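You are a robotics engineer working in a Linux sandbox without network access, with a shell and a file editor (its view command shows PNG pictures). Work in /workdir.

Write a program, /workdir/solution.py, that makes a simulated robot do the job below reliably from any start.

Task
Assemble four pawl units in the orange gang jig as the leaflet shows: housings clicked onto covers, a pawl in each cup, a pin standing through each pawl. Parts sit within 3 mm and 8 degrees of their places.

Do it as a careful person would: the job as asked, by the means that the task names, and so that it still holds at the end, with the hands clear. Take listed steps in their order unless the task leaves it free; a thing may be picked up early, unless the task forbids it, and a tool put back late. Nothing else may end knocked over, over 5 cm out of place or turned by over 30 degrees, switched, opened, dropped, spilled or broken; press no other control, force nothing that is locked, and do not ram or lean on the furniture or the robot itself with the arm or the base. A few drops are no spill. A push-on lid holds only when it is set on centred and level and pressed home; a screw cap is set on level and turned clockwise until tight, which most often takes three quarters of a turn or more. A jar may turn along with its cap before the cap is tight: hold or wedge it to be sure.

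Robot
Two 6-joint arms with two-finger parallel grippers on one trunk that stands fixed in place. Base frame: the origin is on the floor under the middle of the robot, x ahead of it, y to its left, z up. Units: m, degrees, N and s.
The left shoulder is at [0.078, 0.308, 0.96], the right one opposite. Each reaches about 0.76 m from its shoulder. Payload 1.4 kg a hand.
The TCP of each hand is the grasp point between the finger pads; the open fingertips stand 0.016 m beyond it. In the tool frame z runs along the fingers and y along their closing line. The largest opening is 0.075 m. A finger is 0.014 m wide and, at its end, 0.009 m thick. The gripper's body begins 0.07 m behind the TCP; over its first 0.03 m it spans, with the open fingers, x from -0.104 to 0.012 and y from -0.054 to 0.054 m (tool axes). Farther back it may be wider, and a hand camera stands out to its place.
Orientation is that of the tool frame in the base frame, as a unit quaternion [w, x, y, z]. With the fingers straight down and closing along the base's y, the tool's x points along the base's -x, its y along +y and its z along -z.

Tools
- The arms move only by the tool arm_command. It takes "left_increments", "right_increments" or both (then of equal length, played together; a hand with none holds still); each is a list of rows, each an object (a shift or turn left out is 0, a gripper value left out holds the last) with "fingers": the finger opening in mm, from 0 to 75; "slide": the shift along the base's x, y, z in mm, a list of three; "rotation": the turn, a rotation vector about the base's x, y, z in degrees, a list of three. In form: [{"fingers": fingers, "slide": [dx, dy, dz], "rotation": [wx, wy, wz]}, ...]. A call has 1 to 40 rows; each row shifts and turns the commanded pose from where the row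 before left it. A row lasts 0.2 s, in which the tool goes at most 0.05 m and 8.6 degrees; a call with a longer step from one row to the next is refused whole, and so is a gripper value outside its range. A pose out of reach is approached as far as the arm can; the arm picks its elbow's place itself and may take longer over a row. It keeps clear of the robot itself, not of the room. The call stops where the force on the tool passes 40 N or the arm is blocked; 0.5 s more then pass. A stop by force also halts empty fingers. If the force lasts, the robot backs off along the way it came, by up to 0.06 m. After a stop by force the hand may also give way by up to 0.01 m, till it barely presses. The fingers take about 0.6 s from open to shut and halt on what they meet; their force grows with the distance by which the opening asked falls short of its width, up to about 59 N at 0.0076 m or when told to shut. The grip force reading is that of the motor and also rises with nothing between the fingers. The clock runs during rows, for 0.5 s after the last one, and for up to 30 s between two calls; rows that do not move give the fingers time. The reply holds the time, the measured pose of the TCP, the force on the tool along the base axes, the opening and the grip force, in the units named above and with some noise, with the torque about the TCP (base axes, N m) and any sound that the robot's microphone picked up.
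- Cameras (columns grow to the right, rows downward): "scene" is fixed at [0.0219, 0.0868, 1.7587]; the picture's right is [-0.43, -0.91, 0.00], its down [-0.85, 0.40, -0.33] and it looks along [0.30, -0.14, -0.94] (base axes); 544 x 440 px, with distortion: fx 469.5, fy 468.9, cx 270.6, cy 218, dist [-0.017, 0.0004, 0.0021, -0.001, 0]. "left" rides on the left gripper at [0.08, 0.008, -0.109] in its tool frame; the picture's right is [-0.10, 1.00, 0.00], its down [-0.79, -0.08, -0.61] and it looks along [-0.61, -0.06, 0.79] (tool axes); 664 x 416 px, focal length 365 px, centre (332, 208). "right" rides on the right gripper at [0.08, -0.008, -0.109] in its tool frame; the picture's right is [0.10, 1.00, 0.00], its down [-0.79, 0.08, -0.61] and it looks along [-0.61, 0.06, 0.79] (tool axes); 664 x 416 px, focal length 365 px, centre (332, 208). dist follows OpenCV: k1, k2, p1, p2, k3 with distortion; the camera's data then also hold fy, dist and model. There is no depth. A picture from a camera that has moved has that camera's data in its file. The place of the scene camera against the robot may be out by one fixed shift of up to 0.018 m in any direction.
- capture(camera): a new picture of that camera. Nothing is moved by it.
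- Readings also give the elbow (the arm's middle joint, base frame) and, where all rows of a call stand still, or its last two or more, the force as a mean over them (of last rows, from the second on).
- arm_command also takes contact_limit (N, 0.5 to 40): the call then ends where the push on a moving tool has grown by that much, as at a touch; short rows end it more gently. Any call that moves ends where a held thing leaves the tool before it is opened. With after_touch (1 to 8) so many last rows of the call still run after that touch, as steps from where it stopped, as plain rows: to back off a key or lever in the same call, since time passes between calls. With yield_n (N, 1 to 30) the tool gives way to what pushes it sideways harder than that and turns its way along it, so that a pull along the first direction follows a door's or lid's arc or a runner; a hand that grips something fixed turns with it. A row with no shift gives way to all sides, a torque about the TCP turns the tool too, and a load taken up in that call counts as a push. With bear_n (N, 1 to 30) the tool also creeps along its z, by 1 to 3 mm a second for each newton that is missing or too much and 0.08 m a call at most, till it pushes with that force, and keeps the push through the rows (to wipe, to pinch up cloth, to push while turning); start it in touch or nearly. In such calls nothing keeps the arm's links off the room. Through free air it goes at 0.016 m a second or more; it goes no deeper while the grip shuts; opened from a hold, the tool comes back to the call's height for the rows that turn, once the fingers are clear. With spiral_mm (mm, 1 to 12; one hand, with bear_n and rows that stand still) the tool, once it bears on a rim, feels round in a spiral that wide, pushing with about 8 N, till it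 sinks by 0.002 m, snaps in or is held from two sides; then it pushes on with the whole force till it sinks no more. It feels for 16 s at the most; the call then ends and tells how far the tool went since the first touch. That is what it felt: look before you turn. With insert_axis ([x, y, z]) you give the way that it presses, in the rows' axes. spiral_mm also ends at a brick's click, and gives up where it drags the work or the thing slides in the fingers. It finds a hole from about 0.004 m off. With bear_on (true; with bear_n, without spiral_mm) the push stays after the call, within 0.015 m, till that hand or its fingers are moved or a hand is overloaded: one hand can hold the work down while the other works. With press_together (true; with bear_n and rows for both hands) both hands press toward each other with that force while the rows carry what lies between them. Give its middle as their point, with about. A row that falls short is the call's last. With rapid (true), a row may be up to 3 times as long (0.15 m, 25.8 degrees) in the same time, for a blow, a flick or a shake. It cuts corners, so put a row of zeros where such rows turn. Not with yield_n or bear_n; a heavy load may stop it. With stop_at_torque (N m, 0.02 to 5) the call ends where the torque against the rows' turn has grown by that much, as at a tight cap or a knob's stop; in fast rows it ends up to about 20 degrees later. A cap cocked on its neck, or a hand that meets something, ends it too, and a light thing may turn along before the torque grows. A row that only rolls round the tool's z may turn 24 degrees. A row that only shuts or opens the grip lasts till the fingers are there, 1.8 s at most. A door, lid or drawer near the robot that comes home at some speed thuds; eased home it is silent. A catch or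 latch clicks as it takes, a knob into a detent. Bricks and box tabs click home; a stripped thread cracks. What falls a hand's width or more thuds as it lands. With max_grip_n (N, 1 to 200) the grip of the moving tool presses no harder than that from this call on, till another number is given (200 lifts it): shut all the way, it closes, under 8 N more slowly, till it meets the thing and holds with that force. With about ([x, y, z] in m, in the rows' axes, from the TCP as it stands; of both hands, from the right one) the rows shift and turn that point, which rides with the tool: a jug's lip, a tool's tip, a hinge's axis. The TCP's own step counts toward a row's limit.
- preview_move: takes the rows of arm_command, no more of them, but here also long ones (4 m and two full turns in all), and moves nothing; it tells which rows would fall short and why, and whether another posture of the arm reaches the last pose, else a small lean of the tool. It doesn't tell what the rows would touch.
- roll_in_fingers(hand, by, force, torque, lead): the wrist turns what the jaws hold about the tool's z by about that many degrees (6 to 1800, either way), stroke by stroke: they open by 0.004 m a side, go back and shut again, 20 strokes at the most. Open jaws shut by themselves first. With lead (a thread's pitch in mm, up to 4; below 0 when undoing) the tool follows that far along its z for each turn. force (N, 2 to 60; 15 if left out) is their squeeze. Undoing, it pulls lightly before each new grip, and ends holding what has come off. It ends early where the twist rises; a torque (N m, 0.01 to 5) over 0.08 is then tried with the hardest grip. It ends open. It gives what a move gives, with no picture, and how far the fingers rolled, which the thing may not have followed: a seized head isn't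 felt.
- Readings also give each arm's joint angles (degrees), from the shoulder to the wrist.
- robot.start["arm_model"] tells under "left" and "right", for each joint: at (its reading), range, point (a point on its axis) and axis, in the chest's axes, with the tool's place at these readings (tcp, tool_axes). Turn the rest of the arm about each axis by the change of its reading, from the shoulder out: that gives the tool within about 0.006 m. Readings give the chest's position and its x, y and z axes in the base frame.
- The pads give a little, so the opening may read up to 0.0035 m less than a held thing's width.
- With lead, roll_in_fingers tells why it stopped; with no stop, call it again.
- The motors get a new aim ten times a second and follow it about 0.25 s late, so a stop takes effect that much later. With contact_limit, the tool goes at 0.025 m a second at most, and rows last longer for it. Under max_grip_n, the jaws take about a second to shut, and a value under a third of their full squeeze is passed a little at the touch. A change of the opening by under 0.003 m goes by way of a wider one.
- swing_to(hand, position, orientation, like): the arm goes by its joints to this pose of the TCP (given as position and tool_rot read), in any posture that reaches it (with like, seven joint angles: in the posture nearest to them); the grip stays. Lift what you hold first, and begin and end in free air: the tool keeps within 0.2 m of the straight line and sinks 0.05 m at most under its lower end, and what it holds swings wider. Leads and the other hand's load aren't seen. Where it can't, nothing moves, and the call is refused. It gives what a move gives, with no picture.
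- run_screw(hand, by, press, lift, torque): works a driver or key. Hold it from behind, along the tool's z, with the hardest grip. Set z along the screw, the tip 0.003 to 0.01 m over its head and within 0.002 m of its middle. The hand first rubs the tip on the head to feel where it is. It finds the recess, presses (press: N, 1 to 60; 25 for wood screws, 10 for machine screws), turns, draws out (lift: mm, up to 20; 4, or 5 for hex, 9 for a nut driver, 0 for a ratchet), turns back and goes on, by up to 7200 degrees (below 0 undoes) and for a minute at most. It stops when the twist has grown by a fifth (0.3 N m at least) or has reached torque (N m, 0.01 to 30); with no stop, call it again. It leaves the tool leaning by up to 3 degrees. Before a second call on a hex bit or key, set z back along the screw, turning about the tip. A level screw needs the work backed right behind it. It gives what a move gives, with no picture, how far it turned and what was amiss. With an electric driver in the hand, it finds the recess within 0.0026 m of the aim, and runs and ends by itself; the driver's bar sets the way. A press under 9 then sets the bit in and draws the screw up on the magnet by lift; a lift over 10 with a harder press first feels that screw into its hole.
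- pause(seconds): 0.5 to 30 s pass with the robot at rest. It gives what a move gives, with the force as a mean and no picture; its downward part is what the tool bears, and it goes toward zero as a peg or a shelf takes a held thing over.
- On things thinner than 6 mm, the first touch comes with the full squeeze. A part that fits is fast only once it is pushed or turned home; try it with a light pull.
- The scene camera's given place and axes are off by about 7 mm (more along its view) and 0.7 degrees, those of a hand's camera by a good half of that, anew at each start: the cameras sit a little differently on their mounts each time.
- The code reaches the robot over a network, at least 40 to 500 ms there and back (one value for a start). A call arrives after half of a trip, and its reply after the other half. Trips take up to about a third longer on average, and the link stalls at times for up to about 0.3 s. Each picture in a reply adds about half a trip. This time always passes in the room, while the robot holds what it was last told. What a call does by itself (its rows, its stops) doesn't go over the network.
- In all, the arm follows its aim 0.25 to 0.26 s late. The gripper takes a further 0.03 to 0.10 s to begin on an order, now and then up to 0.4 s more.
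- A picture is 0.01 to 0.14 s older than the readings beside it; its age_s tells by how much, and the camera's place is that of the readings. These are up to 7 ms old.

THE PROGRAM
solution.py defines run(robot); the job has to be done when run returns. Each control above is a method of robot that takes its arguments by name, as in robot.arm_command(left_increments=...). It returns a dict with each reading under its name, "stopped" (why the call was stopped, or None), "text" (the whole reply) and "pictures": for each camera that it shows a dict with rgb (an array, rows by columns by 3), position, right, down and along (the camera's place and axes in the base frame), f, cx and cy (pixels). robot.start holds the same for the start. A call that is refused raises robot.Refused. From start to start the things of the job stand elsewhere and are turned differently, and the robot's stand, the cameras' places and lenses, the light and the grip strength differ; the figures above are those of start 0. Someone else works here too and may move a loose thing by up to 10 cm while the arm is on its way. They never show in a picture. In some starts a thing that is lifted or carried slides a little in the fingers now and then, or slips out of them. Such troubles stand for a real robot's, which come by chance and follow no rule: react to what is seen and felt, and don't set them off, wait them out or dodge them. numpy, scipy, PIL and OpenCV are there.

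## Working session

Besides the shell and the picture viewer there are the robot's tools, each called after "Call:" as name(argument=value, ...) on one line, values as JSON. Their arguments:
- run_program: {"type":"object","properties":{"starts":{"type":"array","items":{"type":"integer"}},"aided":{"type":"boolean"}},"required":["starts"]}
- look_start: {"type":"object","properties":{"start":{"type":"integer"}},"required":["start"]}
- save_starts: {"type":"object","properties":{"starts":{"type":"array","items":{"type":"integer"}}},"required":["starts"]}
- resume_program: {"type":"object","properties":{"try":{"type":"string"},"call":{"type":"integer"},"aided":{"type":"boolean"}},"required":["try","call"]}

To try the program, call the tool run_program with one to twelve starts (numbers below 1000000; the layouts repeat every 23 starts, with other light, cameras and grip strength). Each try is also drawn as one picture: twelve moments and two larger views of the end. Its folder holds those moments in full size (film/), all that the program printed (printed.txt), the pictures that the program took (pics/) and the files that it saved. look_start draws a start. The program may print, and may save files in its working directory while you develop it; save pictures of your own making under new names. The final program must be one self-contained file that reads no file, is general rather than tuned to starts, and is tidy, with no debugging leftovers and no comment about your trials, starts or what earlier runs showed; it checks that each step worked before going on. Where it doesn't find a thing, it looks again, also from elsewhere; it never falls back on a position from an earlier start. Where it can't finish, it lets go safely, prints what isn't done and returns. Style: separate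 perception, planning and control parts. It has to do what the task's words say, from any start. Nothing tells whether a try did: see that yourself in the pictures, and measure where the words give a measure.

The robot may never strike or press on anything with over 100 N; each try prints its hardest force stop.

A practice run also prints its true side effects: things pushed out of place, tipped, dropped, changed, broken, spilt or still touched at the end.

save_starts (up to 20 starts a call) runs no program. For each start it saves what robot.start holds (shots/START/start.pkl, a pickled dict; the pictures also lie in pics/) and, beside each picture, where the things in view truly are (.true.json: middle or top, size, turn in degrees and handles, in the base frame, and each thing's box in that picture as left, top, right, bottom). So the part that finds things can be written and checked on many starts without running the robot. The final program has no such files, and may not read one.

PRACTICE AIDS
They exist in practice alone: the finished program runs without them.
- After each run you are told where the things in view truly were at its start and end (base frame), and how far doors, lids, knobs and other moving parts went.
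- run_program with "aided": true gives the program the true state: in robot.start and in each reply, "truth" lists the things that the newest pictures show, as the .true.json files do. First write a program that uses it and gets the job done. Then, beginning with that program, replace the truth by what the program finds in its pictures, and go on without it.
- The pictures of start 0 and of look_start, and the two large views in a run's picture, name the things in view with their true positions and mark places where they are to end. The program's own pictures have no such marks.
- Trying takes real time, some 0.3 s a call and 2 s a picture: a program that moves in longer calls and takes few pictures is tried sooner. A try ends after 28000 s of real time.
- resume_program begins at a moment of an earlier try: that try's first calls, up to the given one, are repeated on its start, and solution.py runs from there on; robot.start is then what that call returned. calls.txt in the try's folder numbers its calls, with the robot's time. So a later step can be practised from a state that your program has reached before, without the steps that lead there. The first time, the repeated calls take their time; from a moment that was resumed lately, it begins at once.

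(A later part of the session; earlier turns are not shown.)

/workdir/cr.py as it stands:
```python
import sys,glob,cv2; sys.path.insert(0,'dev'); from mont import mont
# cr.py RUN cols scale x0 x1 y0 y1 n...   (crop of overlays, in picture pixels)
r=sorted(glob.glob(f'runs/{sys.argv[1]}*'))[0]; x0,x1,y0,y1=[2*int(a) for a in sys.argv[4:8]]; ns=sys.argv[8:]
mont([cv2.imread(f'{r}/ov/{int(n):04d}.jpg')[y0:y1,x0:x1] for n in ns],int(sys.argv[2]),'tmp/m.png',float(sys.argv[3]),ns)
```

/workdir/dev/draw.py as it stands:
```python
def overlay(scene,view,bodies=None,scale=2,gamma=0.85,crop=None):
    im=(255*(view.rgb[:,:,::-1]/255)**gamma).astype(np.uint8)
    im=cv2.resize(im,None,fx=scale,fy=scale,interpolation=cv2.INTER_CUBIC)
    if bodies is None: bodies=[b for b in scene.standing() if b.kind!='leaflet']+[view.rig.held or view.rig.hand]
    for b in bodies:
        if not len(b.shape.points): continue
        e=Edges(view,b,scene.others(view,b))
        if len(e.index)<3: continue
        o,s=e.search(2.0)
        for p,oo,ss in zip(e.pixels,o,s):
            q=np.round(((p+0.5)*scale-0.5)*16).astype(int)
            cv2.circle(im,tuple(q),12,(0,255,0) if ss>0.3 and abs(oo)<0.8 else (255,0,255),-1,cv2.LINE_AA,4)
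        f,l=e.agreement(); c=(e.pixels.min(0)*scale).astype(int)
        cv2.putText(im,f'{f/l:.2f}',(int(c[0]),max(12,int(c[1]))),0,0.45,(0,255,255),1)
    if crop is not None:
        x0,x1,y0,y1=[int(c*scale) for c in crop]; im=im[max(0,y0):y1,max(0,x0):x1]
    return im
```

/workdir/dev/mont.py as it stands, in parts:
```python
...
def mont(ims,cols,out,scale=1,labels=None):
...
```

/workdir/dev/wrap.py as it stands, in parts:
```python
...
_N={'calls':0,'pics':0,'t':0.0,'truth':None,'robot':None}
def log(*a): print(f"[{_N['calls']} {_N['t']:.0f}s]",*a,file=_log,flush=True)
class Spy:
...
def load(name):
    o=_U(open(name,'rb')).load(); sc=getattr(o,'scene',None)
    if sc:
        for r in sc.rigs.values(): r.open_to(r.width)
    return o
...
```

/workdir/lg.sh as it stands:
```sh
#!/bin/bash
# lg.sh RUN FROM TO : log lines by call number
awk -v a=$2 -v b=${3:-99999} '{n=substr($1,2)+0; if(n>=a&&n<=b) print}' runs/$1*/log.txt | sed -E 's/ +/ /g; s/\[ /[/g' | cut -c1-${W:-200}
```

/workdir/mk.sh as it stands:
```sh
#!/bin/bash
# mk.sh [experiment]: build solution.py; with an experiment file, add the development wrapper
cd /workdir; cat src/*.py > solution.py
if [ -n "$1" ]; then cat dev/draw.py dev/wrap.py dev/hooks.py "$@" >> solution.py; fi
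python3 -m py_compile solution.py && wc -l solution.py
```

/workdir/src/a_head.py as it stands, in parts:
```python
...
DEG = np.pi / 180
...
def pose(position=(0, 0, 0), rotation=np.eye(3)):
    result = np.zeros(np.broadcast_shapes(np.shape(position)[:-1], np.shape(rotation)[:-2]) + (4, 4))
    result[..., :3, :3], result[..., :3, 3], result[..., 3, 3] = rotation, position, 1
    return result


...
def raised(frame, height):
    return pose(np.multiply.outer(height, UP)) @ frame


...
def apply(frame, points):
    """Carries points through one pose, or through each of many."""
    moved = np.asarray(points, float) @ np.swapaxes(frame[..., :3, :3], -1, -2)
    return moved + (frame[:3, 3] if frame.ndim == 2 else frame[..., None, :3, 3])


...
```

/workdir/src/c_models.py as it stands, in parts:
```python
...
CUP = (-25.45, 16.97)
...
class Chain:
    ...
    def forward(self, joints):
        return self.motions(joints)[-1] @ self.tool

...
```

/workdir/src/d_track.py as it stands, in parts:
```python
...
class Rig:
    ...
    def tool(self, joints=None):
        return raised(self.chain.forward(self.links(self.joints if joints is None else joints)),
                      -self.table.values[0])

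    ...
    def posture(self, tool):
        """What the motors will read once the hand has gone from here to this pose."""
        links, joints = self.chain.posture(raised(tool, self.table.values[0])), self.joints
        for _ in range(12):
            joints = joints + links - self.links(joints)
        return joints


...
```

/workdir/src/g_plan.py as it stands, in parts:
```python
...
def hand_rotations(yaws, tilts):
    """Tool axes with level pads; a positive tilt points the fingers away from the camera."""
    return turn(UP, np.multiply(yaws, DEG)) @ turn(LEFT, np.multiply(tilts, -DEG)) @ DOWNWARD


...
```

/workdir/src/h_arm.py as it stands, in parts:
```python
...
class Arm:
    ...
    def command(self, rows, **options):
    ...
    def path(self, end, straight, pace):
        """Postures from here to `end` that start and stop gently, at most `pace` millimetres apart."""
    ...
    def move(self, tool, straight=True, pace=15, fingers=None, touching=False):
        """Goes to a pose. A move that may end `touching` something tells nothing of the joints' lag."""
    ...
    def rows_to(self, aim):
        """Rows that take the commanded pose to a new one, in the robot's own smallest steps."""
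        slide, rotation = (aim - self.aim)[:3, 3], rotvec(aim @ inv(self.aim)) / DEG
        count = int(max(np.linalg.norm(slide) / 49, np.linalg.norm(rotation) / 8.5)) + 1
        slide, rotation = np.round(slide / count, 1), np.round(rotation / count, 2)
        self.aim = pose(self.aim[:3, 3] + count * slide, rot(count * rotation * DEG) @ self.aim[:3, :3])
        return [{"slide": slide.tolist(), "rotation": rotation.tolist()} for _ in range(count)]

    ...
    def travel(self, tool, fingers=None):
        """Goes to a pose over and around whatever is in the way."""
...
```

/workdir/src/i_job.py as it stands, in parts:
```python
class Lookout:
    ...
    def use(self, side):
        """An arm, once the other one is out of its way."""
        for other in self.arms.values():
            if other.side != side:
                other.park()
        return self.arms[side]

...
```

```bash
cd /workdir && cat dev/x5.py | head -40; for r in 009 010 011 016; do echo == $r; tail -25 runs/$r*/solution.py | cut -c1-220; done | head -150
```

```text
_cr=Arm.creep; _sh=Arm.shift; _T=[]
def cr(s,tool,pt,*a):
    _T[:]=[tool,pt]; r=_cr(s,tool,pt,*a); _T[:]=[]; return r
def sh(s,o,*a):
    _sh(s,o,*a)
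    if _T: log('   step',o,'miss',apply(_T[0],_T[1])-apply(s.rig.tool(),_T[1]))
Arm.creep=cr; Arm.shift=sh
def run(robot):
    Spy(robot); J=load('/workdir/runs/015_start12/ck314.pkl'); _N['calls']=314; J.lookout.survey=lambda:0
    try: J.run()
    except Exception: traceback.print_exc()
    show(J.scene)
== 009
    r=inv(sup.pose)@b.pose; log('  REL',b.kind,r[:3,3],'yaw',round(yaw_of(r),1),'tilt',round(float(tilt_of(r)),1))
def run(robot):
    L=Lookout(Spy(robot)); sc=L.scene; H=Handler(L)
    try:
        L.survey(); show(sc); dump(L,'s0.pkl'); jig=sc.one('jig')
        for kind in ('cover','housing'):
          parts=sorted(sc.all(kind),key=lambda b:np.linalg.norm(b.middle-jig.middle))
          for k in (2,1):
            part=parts.pop(0); rel=flat_pose(*STATIONS[k],SEATS[kind])
            for _ in range(3):
                t=time.process_time(); mv=plan_move(sc,part,(jig.pose@rel)[None],[0]); log('plan',time.process_time()-t,mv.side,mv.index,mv.width,mv.goal[:3,3],to_twist(mv.grasp))
                arm=H.pick(part,mv); rig=arm.rig; log('width',rig.width,_N['last'][arm.side+'_grasp_force'],'inhand',to_twist(inv(mv.grasp)@inv(part.pose)@rig.hand.pose))
                place=(lambda:jig.pose@rel) if mv.index is not None else (lambda:mv.goal)
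                H.lower(arm,place,(45,24) if mv.index is not None else (30,6),0.8)
                arm.move(tool_for(rig,raised(place(),-1.5)),pace=4,touching=True); rig.unsettle(0.3); sc.stir(rig,0.5,1); H.watch(arm)
                r=inv(jig.pose)@rig.camera()@part.pose; log('  DOWN',r[:3,3],yaw_of(r),tilt_of(r)); tru(kind)
                if kind=='housing' and mv.index is not None:
                    dump(L,f's_press{k}.pkl'); log('CALL',_N['calls'])
                    for f in (8,15,25):
                        rp=arm.command([{}]*10,bear_n=f); log('F',rp[arm.side+'_wrist_force']); rig.unsettle(0.3); sc.stir(rig,0.5,1); H.watch(arm)
                        r=inv(jig.pose)@rig.camera()@part.pose; log('  DOWN',r[:3,3],yaw_of(r),tilt_of(r)); tru(kind)
                H.release(arm,0.7,1.5); arm.look(); desc(part,jig); tru(kind)
                if mv.index is not None: break
    except Exception: traceback.print_exc()
    dump(L,'state.pkl')
== 010
    r=inv(sup.pose)@b.pose; log('  REL',b.kind,r[:3,3],'yaw',round(yaw_of(r),1),'tilt',round(float(tilt_of(r)),1))
def run(robot):
    L=Lookout(Spy(robot)); sc=L.scene; H=Handler(L)
    try:
        L.survey(); show(sc); dump(L,'s0.pkl'); jig=sc.one('jig')
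        for kind in ('cover','housing'):
          parts=sorted(sc.all(kind),key=lambda b:np.linalg.norm(b.middle-jig.middle))
          for k in (2,1):
            part=parts.pop(0); rel=flat_pose(*STATIONS[k],SEATS[kind])
            for _ in range(3):
                t=time.process_time(); mv=plan_move(sc,part,(jig.pose@rel)[None],[0]); log('plan',time.process_time()-t,mv.side,mv.index,mv.width,mv.goal[:3,3],to_twist(mv.grasp))
                arm=H.pick(part,mv); rig=arm.rig; log('width',rig.width,_N['last'][arm.side+'_grasp_force'],'inhand',to_twist(inv(mv.grasp)@inv(part.pose)@rig.hand.pose))
                place=(lambda:jig.pose@rel) if mv.index is not None else (lambda:mv.goal)
                H.lower(arm,place,(45,24) if mv.index is not None else (30,6),0.8)
                arm.move(tool_for(rig,raised(place(),-1.5)),pace=4,touching=True); rig.unsettle(0.3); sc.stir(rig,0.5,1); H.watch(arm)
                r=inv(jig.pose)@rig.camera()@part.pose; log('  DOWN',r[:3,3],yaw_of(r),tilt_of(r)); tru(kind)
                if kind=='housing' and mv.index is not None:
                    dump(L,f's_press{k}.pkl'); log('CALL',_N['calls'])
                    for f in (8,15,25):
                        rp=arm.command([{}]*10,bear_n=f); log('F',rp[arm.side+'_wrist_force']); rig.unsettle(0.3); sc.stir(rig,0.5,1); H.watch(arm)
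                        r=inv(jig.pose)@rig.camera()@part.pose; log('  DOWN',r[:3,3],yaw_of(r),tilt_of(r)); tru(kind)
                H.release(arm,0.7,1.5); arm.look(); desc(part,jig); tru(kind)
                if mv.index is not None: break
    except Exception: traceback.print_exc()
    dump(L,'state.pkl')
== 011
    r=inv(sup.pose)@b.pose; log('  REL',b.kind,r[:3,3],'yaw',round(yaw_of(r),1),'tilt',round(float(tilt_of(r)),1))
def run(robot):
    L=Lookout(Spy(robot)); sc=L.scene; H=Handler(L)
    try:
        L.survey(); show(sc); dump(L,'s0.pkl'); jig=sc.one('jig')
        for kind in ('cover','housing'):
          parts=sorted(sc.all(kind),key=lambda b:np.linalg.norm(b.middle-jig.middle))
          for k in (2,1):
            part=parts.pop(0); rel=flat_pose(*STATIONS[k],SEATS[kind])
            for _ in range(3):
                t=time.process_time(); mv=plan_move(sc,part,(jig.pose@rel)[None],[0]); log('plan',time.process_time()-t,mv.side,mv.index,mv.width,mv.goal[:3,3],to_twist(mv.grasp))
                arm=H.pick(part,mv); rig=arm.rig; log('width',rig.width,_N['last'][arm.side+'_grasp_force'],'inhand',to_twist(inv(mv.grasp)@inv(part.pose)@rig.hand.pose))
                place=(lambda:jig.pose@rel) if mv.index is not None else (lambda:mv.goal)
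                H.lower(arm,place,(45,24) if mv.index is not None else (30,6),0.8)
                arm.move(tool_for(rig,raised(place(),-1.5)),pace=4,touching=True); rig.unsettle(0.3); sc.stir(rig,0.5,1); H.watch(arm)
                r=inv(jig.pose)@rig.camera()@part.pose; log('  DOWN',r[:3,3],yaw_of(r),tilt_of(r)); tru(kind)
                if kind=='housing' and mv.index is not None:
                    dump(L,f's_press{k}.pkl'); log('CALL',_N['calls'])
                    for f in (8,15,25):
                        rp=arm.command([{}]*10,bear_n=f); log('F',rp[arm.side+'_wrist_force']); rig.unsettle(0.3); sc.stir(rig,0.5,1); H.watch(arm)
                        r=inv(jig.pose)@rig.camera()@part.pose; log('  DOWN',r[:3,3],yaw_of(r),tilt_of(r)); tru(kind)
                H.release(arm,0.7,1.5); arm.look(); desc(part,jig); tru(kind)
                if mv.index is not None: break
    except Exception: traceback.print_exc()
    dump(L,'state.pkl')
== 016
    setattr(cls,name,g)
hook(Arm,'creep',lambda b,r,s,tool,pt,*a:log('creep',r,'n',_N['calls']-b[0],'from',b[1],'to',apply(s.rig.tool(),pt)-apply(tool,pt)),lambda s,tool,pt,*a:(_N['calls'],apply(s.rig.tool(),pt)-apply(tool,pt)))
hook(Handler,'pick',lambda b,arm,s,part,mv:log('PICKED',part.kind,'w',arm.rig.width,'inhand',to_twist(inv(mv.grasp)@inv(part.pose)@arm.rig.hand.pose)*[1,1,1,57.3,57.3,57.3]),
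     lambda s,part,mv:log('PICK',part.kind,part.middle,'tilt',round(float(tilt_of(part.pose))),mv.side,mv.index,'w',mv.width,'goal',mv.goal[:3,3],'lean',round(180-float(tilt_of(part.pose@mv.grasp))),round(180-float(tilt_
def _low(b,r,s,arm,place,*a):
    x=inv(place())@arm.rig.camera()@arm.rig.held.pose; log('DOWN',x[:3,3],'yaw',round(yaw_of(x),1),'tilt',round(float(tilt_of(x)),1))
hook(Handler,'lower',_low)
def _del(part,r,s,arm,mv):
    for st,u in enumerate(s.units):
        if u.get(part.kind) is part:
            x=inv(s.seat(part.kind,st))@part.pose; log('SEATED',part.kind,st,x[:3,3],'yaw',round(yaw_of(x),1),'tilt',round(float(tilt_of(x)),1))
    tru(part.kind,part.middle); dump(s,f'ck{_N["calls"]}.pkl')
hook(Job,'deliver',_del,lambda s,arm,mv:arm.rig.held)
_cr=Arm.creep; _sh=Arm.shift; _T=[]
def cr(s,tool,pt,*a):
    _T[:]=[tool,pt]; r=_cr(s,tool,pt,*a); _T[:]=[]; return r
def sh(s,o,*a):
    _sh(s,o,*a)
    if _T: log('   step',o,'miss',apply(_T[0],_T[1])-apply(s.rig.tool(),_T[1]))
Arm.creep=cr; Arm.shift=sh
def run(robot):
    Spy(robot); J=load('/workdir/runs/015_start12/ck314.pkl'); _N['calls']=314; J.lookout.survey=lambda:0
    try: J.run()
    except Exception: traceback.print_exc()
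    show(J.scene)
```

```bash
cd /workdir && cat > dev/x6.py <<'E'
def run(robot):
    Spy(robot); J=load('/workdir/runs/015_start12/ck314.pkl'); _N['calls']=314
    arm=J.lookout.use('left'); rig=arm.rig; ch=rig.chain; tip=np.array([0,0,25.])
    try:
        h=J.units[1]['housing']; T=h.pose@pose((*CUP,75),hand_rotations(-45,16))
        arm.travel(raised(T,20),7); arm.move(T,pace=7)
        q0=ch.posture(arm.aim); m0=rig.joints.copy(); p0=apply(rig.tool(),tip); log('J',q0/DEG,(q0-m0)/DEG)
        def rep(t): log('J',t,'cmd',(ch.posture(arm.aim)-q0)/DEG,'got',(rig.joints-m0)/DEG,'tip',apply(rig.tool(),tip)-p0)
        for k in range(4): arm.command([{}]); rep('zero')
        q=q0.copy()
        for j,n in ((3,1),(4,1),(3,4)):
            for s in [1]*6+[-1]*10+[1]*4:
                q[j]+=s*0.12*DEG; arm.command(arm.rows_to(ch.forward(q))+[{}]*(n-1)); rep(j)
        for k in range(3): arm.command([{}]); rep('zero')
    except Exception: traceback.print_exc()
E
./mk.sh dev/x6.py
```

```text
2105 solution.py
```

Call:
resume_program(try="015_start12", call=314)

```text
start 12: the program ran to its end; ended at 597 s after 69 calls; force stops 0; side effects: none; picture: runs/022_start12/film.png
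truly, at the start (base frame, m): small cover middle [0.363, -0.201, 0.75], turned -173.0 degrees; hub pawl middle [0.595, 0.254, 0.761], turned -90.0 degrees; small cover middle [0.663, -0.314, 0.75], turned 24.0 degrees; hub pawl middle [0.596, 0.21, 0.761], turned -50.0 degrees; small cover middle [0.462, -0.239, 0.75], turned -11.0 degrees; hub pawl middle [0.597, 0.168, 0.761], turned -10.0 degrees; small cover middle [0.455, -0.392, 0.75], turned -174.0 degrees; hub pawl middle [0.597, 0.125, 0.761], turned 30.0 degrees; small housing middle [0.332, 0.184, 0.757], turned -105.0 degrees; small housing middle [0.457, 0.145, 0.757], turned 163.0 degrees; small housing middle [0.562, 0.389, 0.757], turned -74.0 degrees; small housing middle [0.391, 0.355, 0.757], turned -82.0 degrees
truly, at the end (base frame, m): small cover middle [0.5, -0.081, 0.767], turned -1.0 degrees; hub pawl middle [0.595, 0.254, 0.761], turned -90.0 degrees; pivot pin middle [0.595, -0.184, 0.76], turned -90.0 degrees; small cover middle [0.5, 0.02, 0.767], turned 1.0 degrees; hub pawl middle [0.596, 0.21, 0.761], turned -50.0 degrees; pivot pin middle [0.595, -0.228, 0.76], turned -90.0 degrees; small cover middle [0.396, -0.08, 0.767], turned 0.0 degrees; hub pawl middle [0.597, 0.168, 0.761], turned -10.0 degrees; pivot pin middle [0.595, -0.272, 0.76], turned -90.0 degrees; small cover middle [0.396, 0.02, 0.767], turned 1.0 degrees; hub pawl middle [0.597, 0.125, 0.761], turned 30.0 degrees; pivot pin middle [0.595, -0.316, 0.76], turned -90.0 degrees; small housing middle [0.391, -0.08, 0.794], turned 0.0 degrees; small housing middle [0.391, 0.02, 0.794], turned 0.0 degrees; small housing middle [0.495, -0.08, 0.794], turned 0.0 degrees; small housing middle [0.495, 0.02, 0.795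], turned 0.0 degrees
```

```bash
cd /workdir && W=330 ./lg.sh 022 0 | grep  "] J\|TEXT" | cut -d' ' -f3-
```

```text
J [33.16 47.13 67.56 49.23 85.67 -10.15] [0.07 0.61 -0.2 0.15 -0.42 -0.14]
J zero cmd [0. 0. 0. 0. 0. 0.] got [0. 0. 0.01 -0.02 0. 0. ] tip [-0. 0. -0.1]
J zero cmd [0. 0. 0. 0. 0. 0.] got [0.01 -0.02 0.05 -0.04 0. 0.01] tip [-0.1 0. -0.12]
J zero cmd [0. 0. 0. 0. 0. 0.] got [0.01 -0.02 0.05 -0.04 0. 0.01] tip [-0.1 0. -0.12]
J zero cmd [0. 0. 0. 0. 0. 0.] got [0.01 -0.01 0.07 -0.06 0. 0.01] tip [-0.1 0. -0.21]
J 3 cmd [-0. 0.01 -0. 0.12 0. -0. ] got [0.03 -0.09 0.23 -0.17 -0.13 -0.1 ] tip [-0.56 -0.36 -0.38]
J 3 cmd [-0. -0.02 0.03 0.22 -0. -0. ] got [0.13 -0.08 0.71 -0.05 0.02 0. ] tip [-3.51 0.8 -2.75]
J 3 cmd [0.01 0. 0.01 0.35 0. 0.01] got [0.08 -0.13 0.53 0.05 -0.08 -0.03] tip [-3.04 0.25 -1.6 ]
J 3 cmd [0. -0. 0. 0.48 -0. 0. ] got [0.08 -0.13 0.53 0.05 -0.08 -0.03] tip [-3.04 0.25 -1.6 ]
J 3 cmd [-0. 0. -0.02 0.61 0. -0. ] got [0.11 -0.09 0.65 0.11 -0.12 -0.01] tip [-3.87 0.7 -2.45]
J 3 cmd [-0. -0.02 0.03 0.7 -0. -0. ] got [0.14 -0.1 0.61 0.05 -0.09 0.02] tip [-3.49 0.45 -2.17]
J 3 cmd [-0. 0. -0.02 0.61 0. -0. ] got [0.1 -0.12 0.66 0.02 -0.1 -0.01] tip [-3.59 0.5 -2.28]
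J 3 cmd [0. -0. 0. 0.48 -0. 0. ] got [0.05 -0.02 0.52 0.17 -0.14 -0.07] tip [-3.71 0.48 -2.41]
J 3 cmd [0.01 0. 0.01 0.35 0. 0.01] got [0.05 0.34 -0.11 0.45 -0.14 -0.06] tip [-2.58 -0.26 -2.41]
J 3 cmd [-0. -0.02 0.03 0.22 -0. -0. ] got [0.01 0.34 -0.11 0.45 -0.15 -0.1 ] tip [-2.6 -0.28 -2.41]
J 3 cmd [-0. 0.01 -0. 0.12 0. -0. ] got [0.18 0.34 -0.16 0.15 -0.03 0.06] tip [-1.5 -1.17 -2.13]
J 3 cmd [-0. 0. -0. 0. 0. 0.] got [0.16 0.55 -0.32 0.35 0.03 0.03] tip [-1.75 -0.85 -3.12]
J 3 cmd [0. -0.01 0. -0.12 -0. 0. ] got [0.16 0.54 -0.33 0.37 0.03 0.03] tip [-1.74 -0.86 -3.02]
J 3 cmd [0. 0.02 -0.03 -0.23 0. 0. ] got [0.15 0.37 0.86 -0.9 -0.04 0.04] tip [-2.22 -0.71 -6.84]
J 3 cmd [-0.01 -0. -0. -0.35 -0. -0. ] got [0.15 0.38 0.89 -0.94 -0.04 0.04] tip [-2.22 -0.71 -7.03]
J 3 cmd [-0. 0. 0. -0.48 0. -0. ] got [0.03 0.4 0.5 -0.69 -0.16 -0.06] tip [-1.4 -1.53 -5.43]
J 3 cmd [-0.01 -0. -0. -0.35 -0. -0. ] got [0.03 0.39 0.49 -0.67 -0.16 -0.06] tip [-1.39 -1.54 -5.34]
J 3 cmd [0. 0.02 -0.03 -0.23 0. 0. ] got [0.05 0.42 0.44 -0.65 -0.16 -0.04] tip [-1.27 -1.61 -5.31]
J 3 cmd [0. -0.01 0. -0.12 -0. 0. ] got [0.05 0.42 0.44 -0.65 -0.16 -0.04] tip [-1.27 -1.61 -5.31]
J 3 cmd [-0. 0. -0. 0. 0. 0.] got [0.12 0.44 0.07 0.16 -0.12 0. ] tip [-2.7 -0.59 -4.1 ]
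J 4 cmd [-0. 0. -0.01 0.01 0.12 -0. ] got [0.08 0.46 0.04 0.17 -0.13 -0.03] tip [-2.66 -0.63 -4.09]
J 4 cmd [-0. -0.01 0.01 -0.01 0.24 0. ] got [0.08 0.46 0.04 0.17 -0.13 -0.03] tip [-2.66 -0.63 -4.09]
J 4 cmd [-0. -0. -0. 0.01 0.36 -0. ] got [0.05 0.37 -0.05 0.14 -0.09 -0.06] tip [-1.92 -1.02 -2.97]
J 4 cmd [-0.01 0. -0.02 0.02 0.48 -0.01] got [0.06 0.38 -0.08 0.15 -0.09 -0.05] tip [-1.86 -1.06 -2.95]
J 4 cmd [-0.01 -0.01 0. -0. 0.6 -0. ] got [0.18 0.42 -0.1 0.08 0.3 0.01] tip [-1.09 -0.41 -3.11]
J 4 cmd [0. 0.01 -0.03 0.02 0.72 0. ] got [-0.02 0.39 -0.06 0.08 0.26 -0.07] tip [-1.25 -0.43 -3.04]
J 4 cmd [-0.01 -0.01 0. -0. 0.6 -0. ] got [0.03 0.46 -0.18 0.11 0.27 -0.02] tip [-0.97 -0.59 -3.08]
J 4 cmd [-0.01 0. -0.02 0.02 0.48 -0.01] got [0.08 0.39 0.16 -0.15 0.29 0.03] tip [-1.46 -0.24 -4.03]
J 4 cmd [-0. -0. -0. 0.01 0.36 -0. ] got [0.13 0.44 0.01 -0.04 0.28 -0.04] tip [-1.19 -0.37 -3.69]
J 4 cmd [-0. -0.01 0.01 -0.01 0.24 0. ] got [-0.05 0.36 0.05 -0.09 -0.2 -0.03] tip [-1.77 -1.51 -3.28]
J 4 cmd [-0. 0. -0.01 0.01 0.12 -0. ] got [0.03 0.43 -0.03 -0.07 -0.06 0.03] tip [-1.5 -1.39 -3.42]
J 4 cmd [-0. 0. -0. 0. 0. 0.] got [0.06 0.46 -0.12 -0.02 -0.05 0.06] tip [-1.32 -1.49 -3.29]
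J 4 cmd [0. -0. 0.01 -0.01 -0.12 0. ] got [0.06 0.46 -0.12 -0.02 -0.05 0.06] tip [-1.32 -1.49 -3.29]
J 4 cmd [0. 0.01 -0.01 0.01 -0.24 -0. ] got [0.01 0.41 0.01 -0.17 -0.56 -0.28] tip [-1.99 -2.61 -3.45]
J 4 cmd [0. 0. 0. -0.01 -0.36 0. ] got [0.06 0.38 0.26 -0.28 -0.57 -0.24] tip [-2.66 -2.21 -4.36]
J 4 cmd [0.01 -0. 0.02 -0.02 -0.48 0.01] got [0.18 0.36 0.25 -0.26 -0.56 -0.27] tip [-2.58 -2.17 -4.17]
J 4 cmd [0. 0. 0. -0.01 -0.36 0. ] got [0.13 0.36 0.33 -0.33 -0.55 -0.17] tip [-2.74 -2.13 -4.48]
J 4 cmd [0. 0.01 -0.01 0.01 -0.24 -0. ] got [0.15 0.48 0.19 -0.2 -0.57 -0.15] tip [-2.74 -2.17 -4.78]
J 4 cmd [0. -0. 0.01 -0.01 -0.12 0. ] got [0.05 0.34 0.38 -0.36 -0.57 -0.25] tip [-2.83 -2.11 -4.59]
J 4 cmd [-0. 0. -0. 0. 0. 0.] got [-0.06 0.48 0.17 -0.14 -0.49 -0.22] tip [-2.78 -2.01 -4.67]
J 3 cmd [-0. 0.01 -0. 0.12 0. -0. ] got [0.04 0.49 0.36 -0.12 -0.51 -0.13] tip [-3.72 -1.45 -5.64]
J 3 cmd [-0. -0.02 0.03 0.22 -0. -0. ] got [0.05 0.5 0.33 -0.11 -0.51 -0.12] tip [-3.67 -1.49 -5.63]
J 3 cmd [0.01 0. 0.01 0.35 0. 0.01] got [0.04 0.48 0.34 -0.1 -0.51 -0.13] tip [-3.71 -1.46 -5.55]
J 3 cmd [0. -0. 0. 0.48 -0. 0. ] got [0.03 0.43 -0.03 0.68 -0.47 -0.16] tip [-4.89 -0.59 -3.72]
J 3 cmd [-0. 0. -0.02 0.61 0. -0. ] got [0.03 0.43 -0.03 0.68 -0.47 -0.16] tip [-4.89 -0.59 -3.72]
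J 3 cmd [-0. -0.02 0.03 0.7 -0. -0. ] got [0.03 0.43 -0.03 0.68 -0.47 -0.16] tip [-4.89 -0.59 -3.72]
J 3 cmd [-0. 0. -0.02 0.61 0. -0. ] got [0.03 0.43 -0.03 0.68 -0.47 -0.16] tip [-4.89 -0.59 -3.72]
J 3 cmd [0. -0. 0. 0.48 -0. 0. ] got [0.03 0.44 -0.11 0.64 -0.45 -0.15] tip [-4.36 -0.88 -3.41]
J 3 cmd [0.01 0. 0.01 0.35 0. 0.01] got [0.04 0.45 -0.15 0.67 -0.45 -0.14] tip [-4.3 -0.92 -3.3 ]
J 3 cmd [-0. -0.02 0.03 0.22 -0. -0. ] got [-0.03 0.54 -0.33 0.77 -0.46 -0.21] tip [-4.01 -1.13 -3.13]
J 3 cmd [-0. 0.01 -0. 0.12 0. -0. ] got [-0.03 0.63 -0.1 0.2 -0.53 -0.2 ] tip [-3.3 -1.77 -4.72]
J 3 cmd [-0. 0. -0. 0. 0. 0.] got [-0.06 0.48 0.18 -0.06 -0.63 -0.21] tip [-3.43 -1.99 -4.84]
J 3 cmd [0. -0.01 0. -0.12 -0. 0. ] got [-0.07 0.47 0.2 -0.07 -0.63 -0.22] tip [-3.49 -1.97 -4.85]
J 3 cmd [0. 0.02 -0.03 -0.23 0. 0. ] got [0.01 0.38 0.33 -0.21 -0.47 -0.16] tip [-3.24 -1.77 -4.82]
J 3 cmd [-0.01 -0. -0. -0.35 -0. -0. ] got [-0. 0.44 0.24 -0.31 -0.57 -0.19] tip [-2.6 -2.41 -4.69]
J 3 cmd [-0. 0. 0. -0.48 0. -0. ] got [0.03 0.41 0.3 -0.45 -0.56 -0.27] tip [-2.25 -2.54 -4.7 ]
J 3 cmd [-0.01 -0. -0. -0.35 -0. -0. ] got [0.03 0.4 0.28 -0.43 -0.56 -0.27] tip [-2.25 -2.54 -4.61]
J 3 cmd [0. 0.02 -0.03 -0.23 0. 0. ] got [0.07 0.41 0.8 -0.71 -0.48 -0.25] tip [-3.47 -1.57 -6.98]
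J 3 cmd [0. -0.01 0. -0.12 -0. 0. ] got [0.06 0.43 0.76 -0.69 -0.48 -0.25] tip [-3.39 -1.62 -6.97]
J 3 cmd [-0. 0. -0. 0. 0. 0.] got [0.02 0.57 0.14 -0.09 -0.49 -0.14] tip [-3.01 -1.97 -5.27]
J zero cmd [-0. 0. -0. 0. 0. 0.] got [0.02 0.56 0.13 -0.07 -0.49 -0.14] tip [-3.01 -1.97 -5.17]
J zero cmd [-0. 0. -0. 0. 0. 0.] got [0.02 0.56 0.13 -0.07 -0.49 -0.14] tip [-3.01 -1.97 -5.17]
J zero cmd [-0. 0. -0. 0. 0. 0.] got [0.02 0.56 0.13 -0.07 -0.49 -0.14] tip [-3.01 -1.97 -5.17]
```

```bash
cd /workdir && python3 - <<'E'
import cv2,numpy as np,sys,glob
sys.path.insert(0,'dev'); from mont import mont
ims=[];lab=[]
ns=(665,677,680,685,761,820,882,885)
for mode in ('rgb','min'):
  for n in ns:
    im=cv2.imread(glob.glob(f'runs/017_start12/pics/{n:03d}_*.png')[0])[130:225,305:370]
    if mode=='min': im=cv2.cvtColor(im.min(2),cv2.COLOR_GRAY2BGR)
    ims.append(cv2.resize((255*(im/255)**0.8).astype(np.uint8),None,fx=5,fy=5,interpolation=cv2.INTER_CUBIC)); lab.append(n)
mont(ims[:8]+ims[8:12],4,'tmp/m.png',1,lab)
E
```

```text
(no output)
```

View /workdir/tmp/m.png

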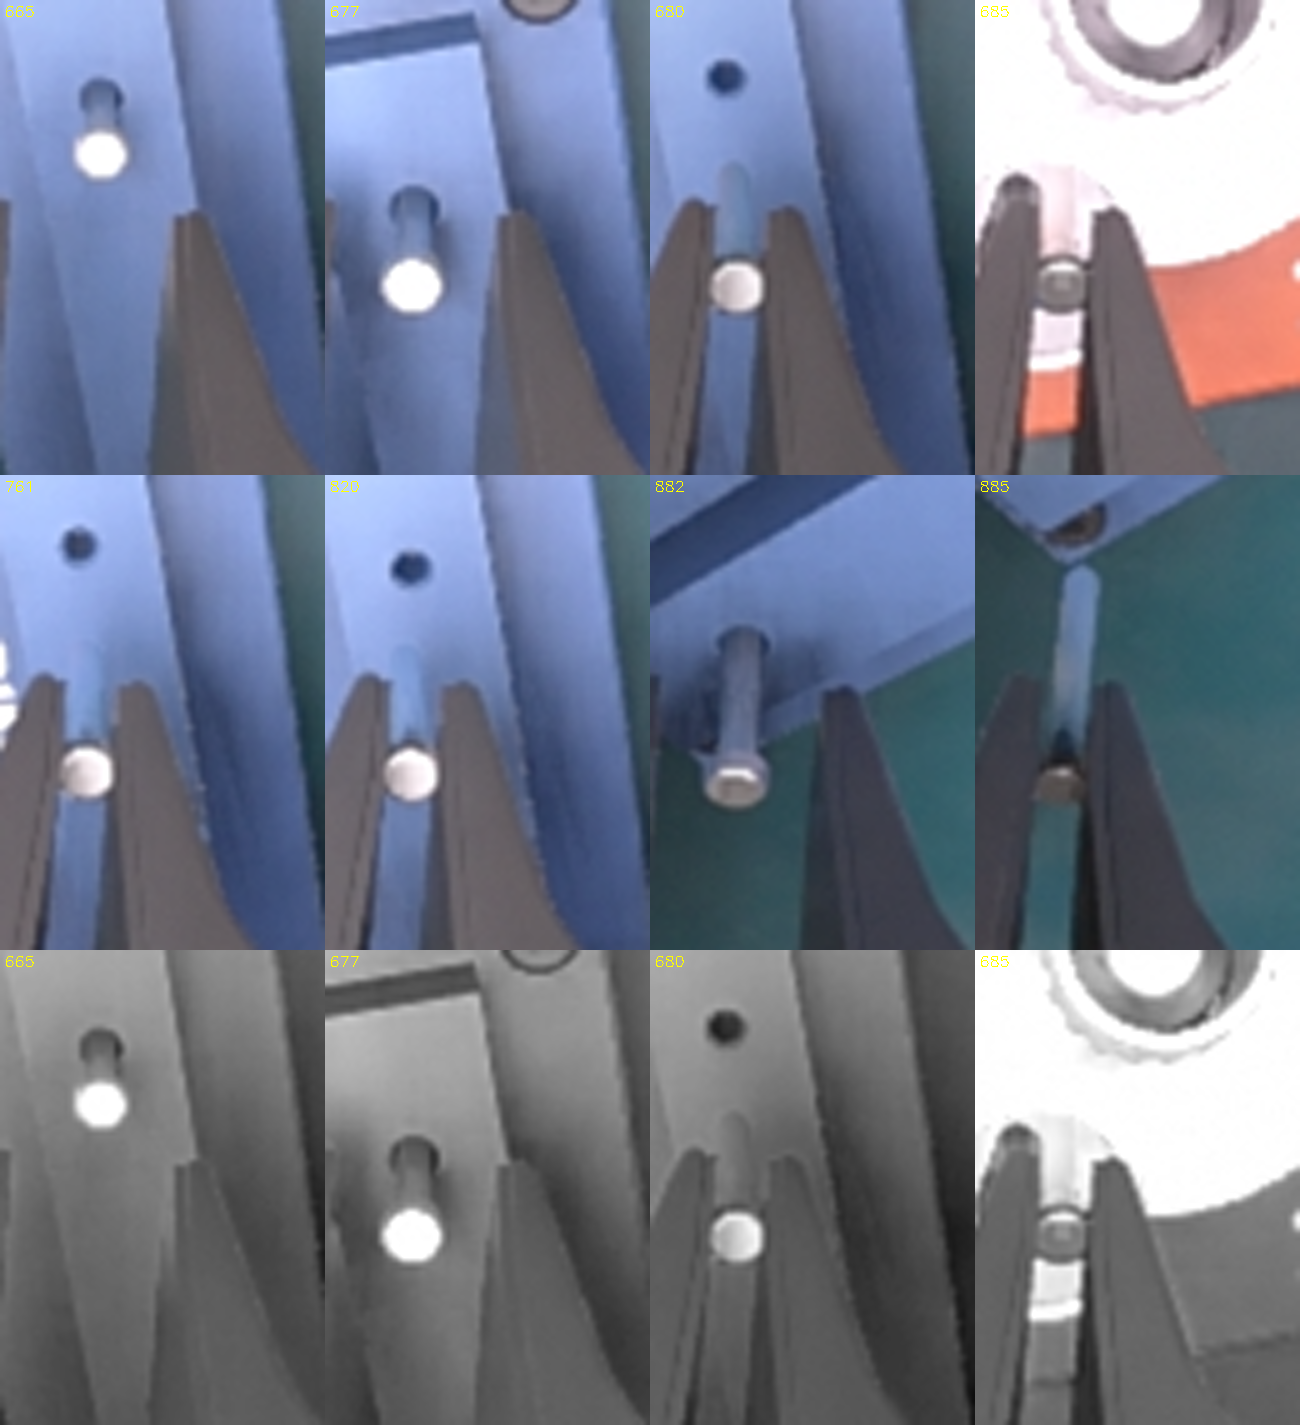

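```bash
cd /workdir && python3 cr.py 017 4 1.5 280 390 100 215 506 517 520 524 526 533 544 555 558 592 602 605
```

```text
(no output)
```

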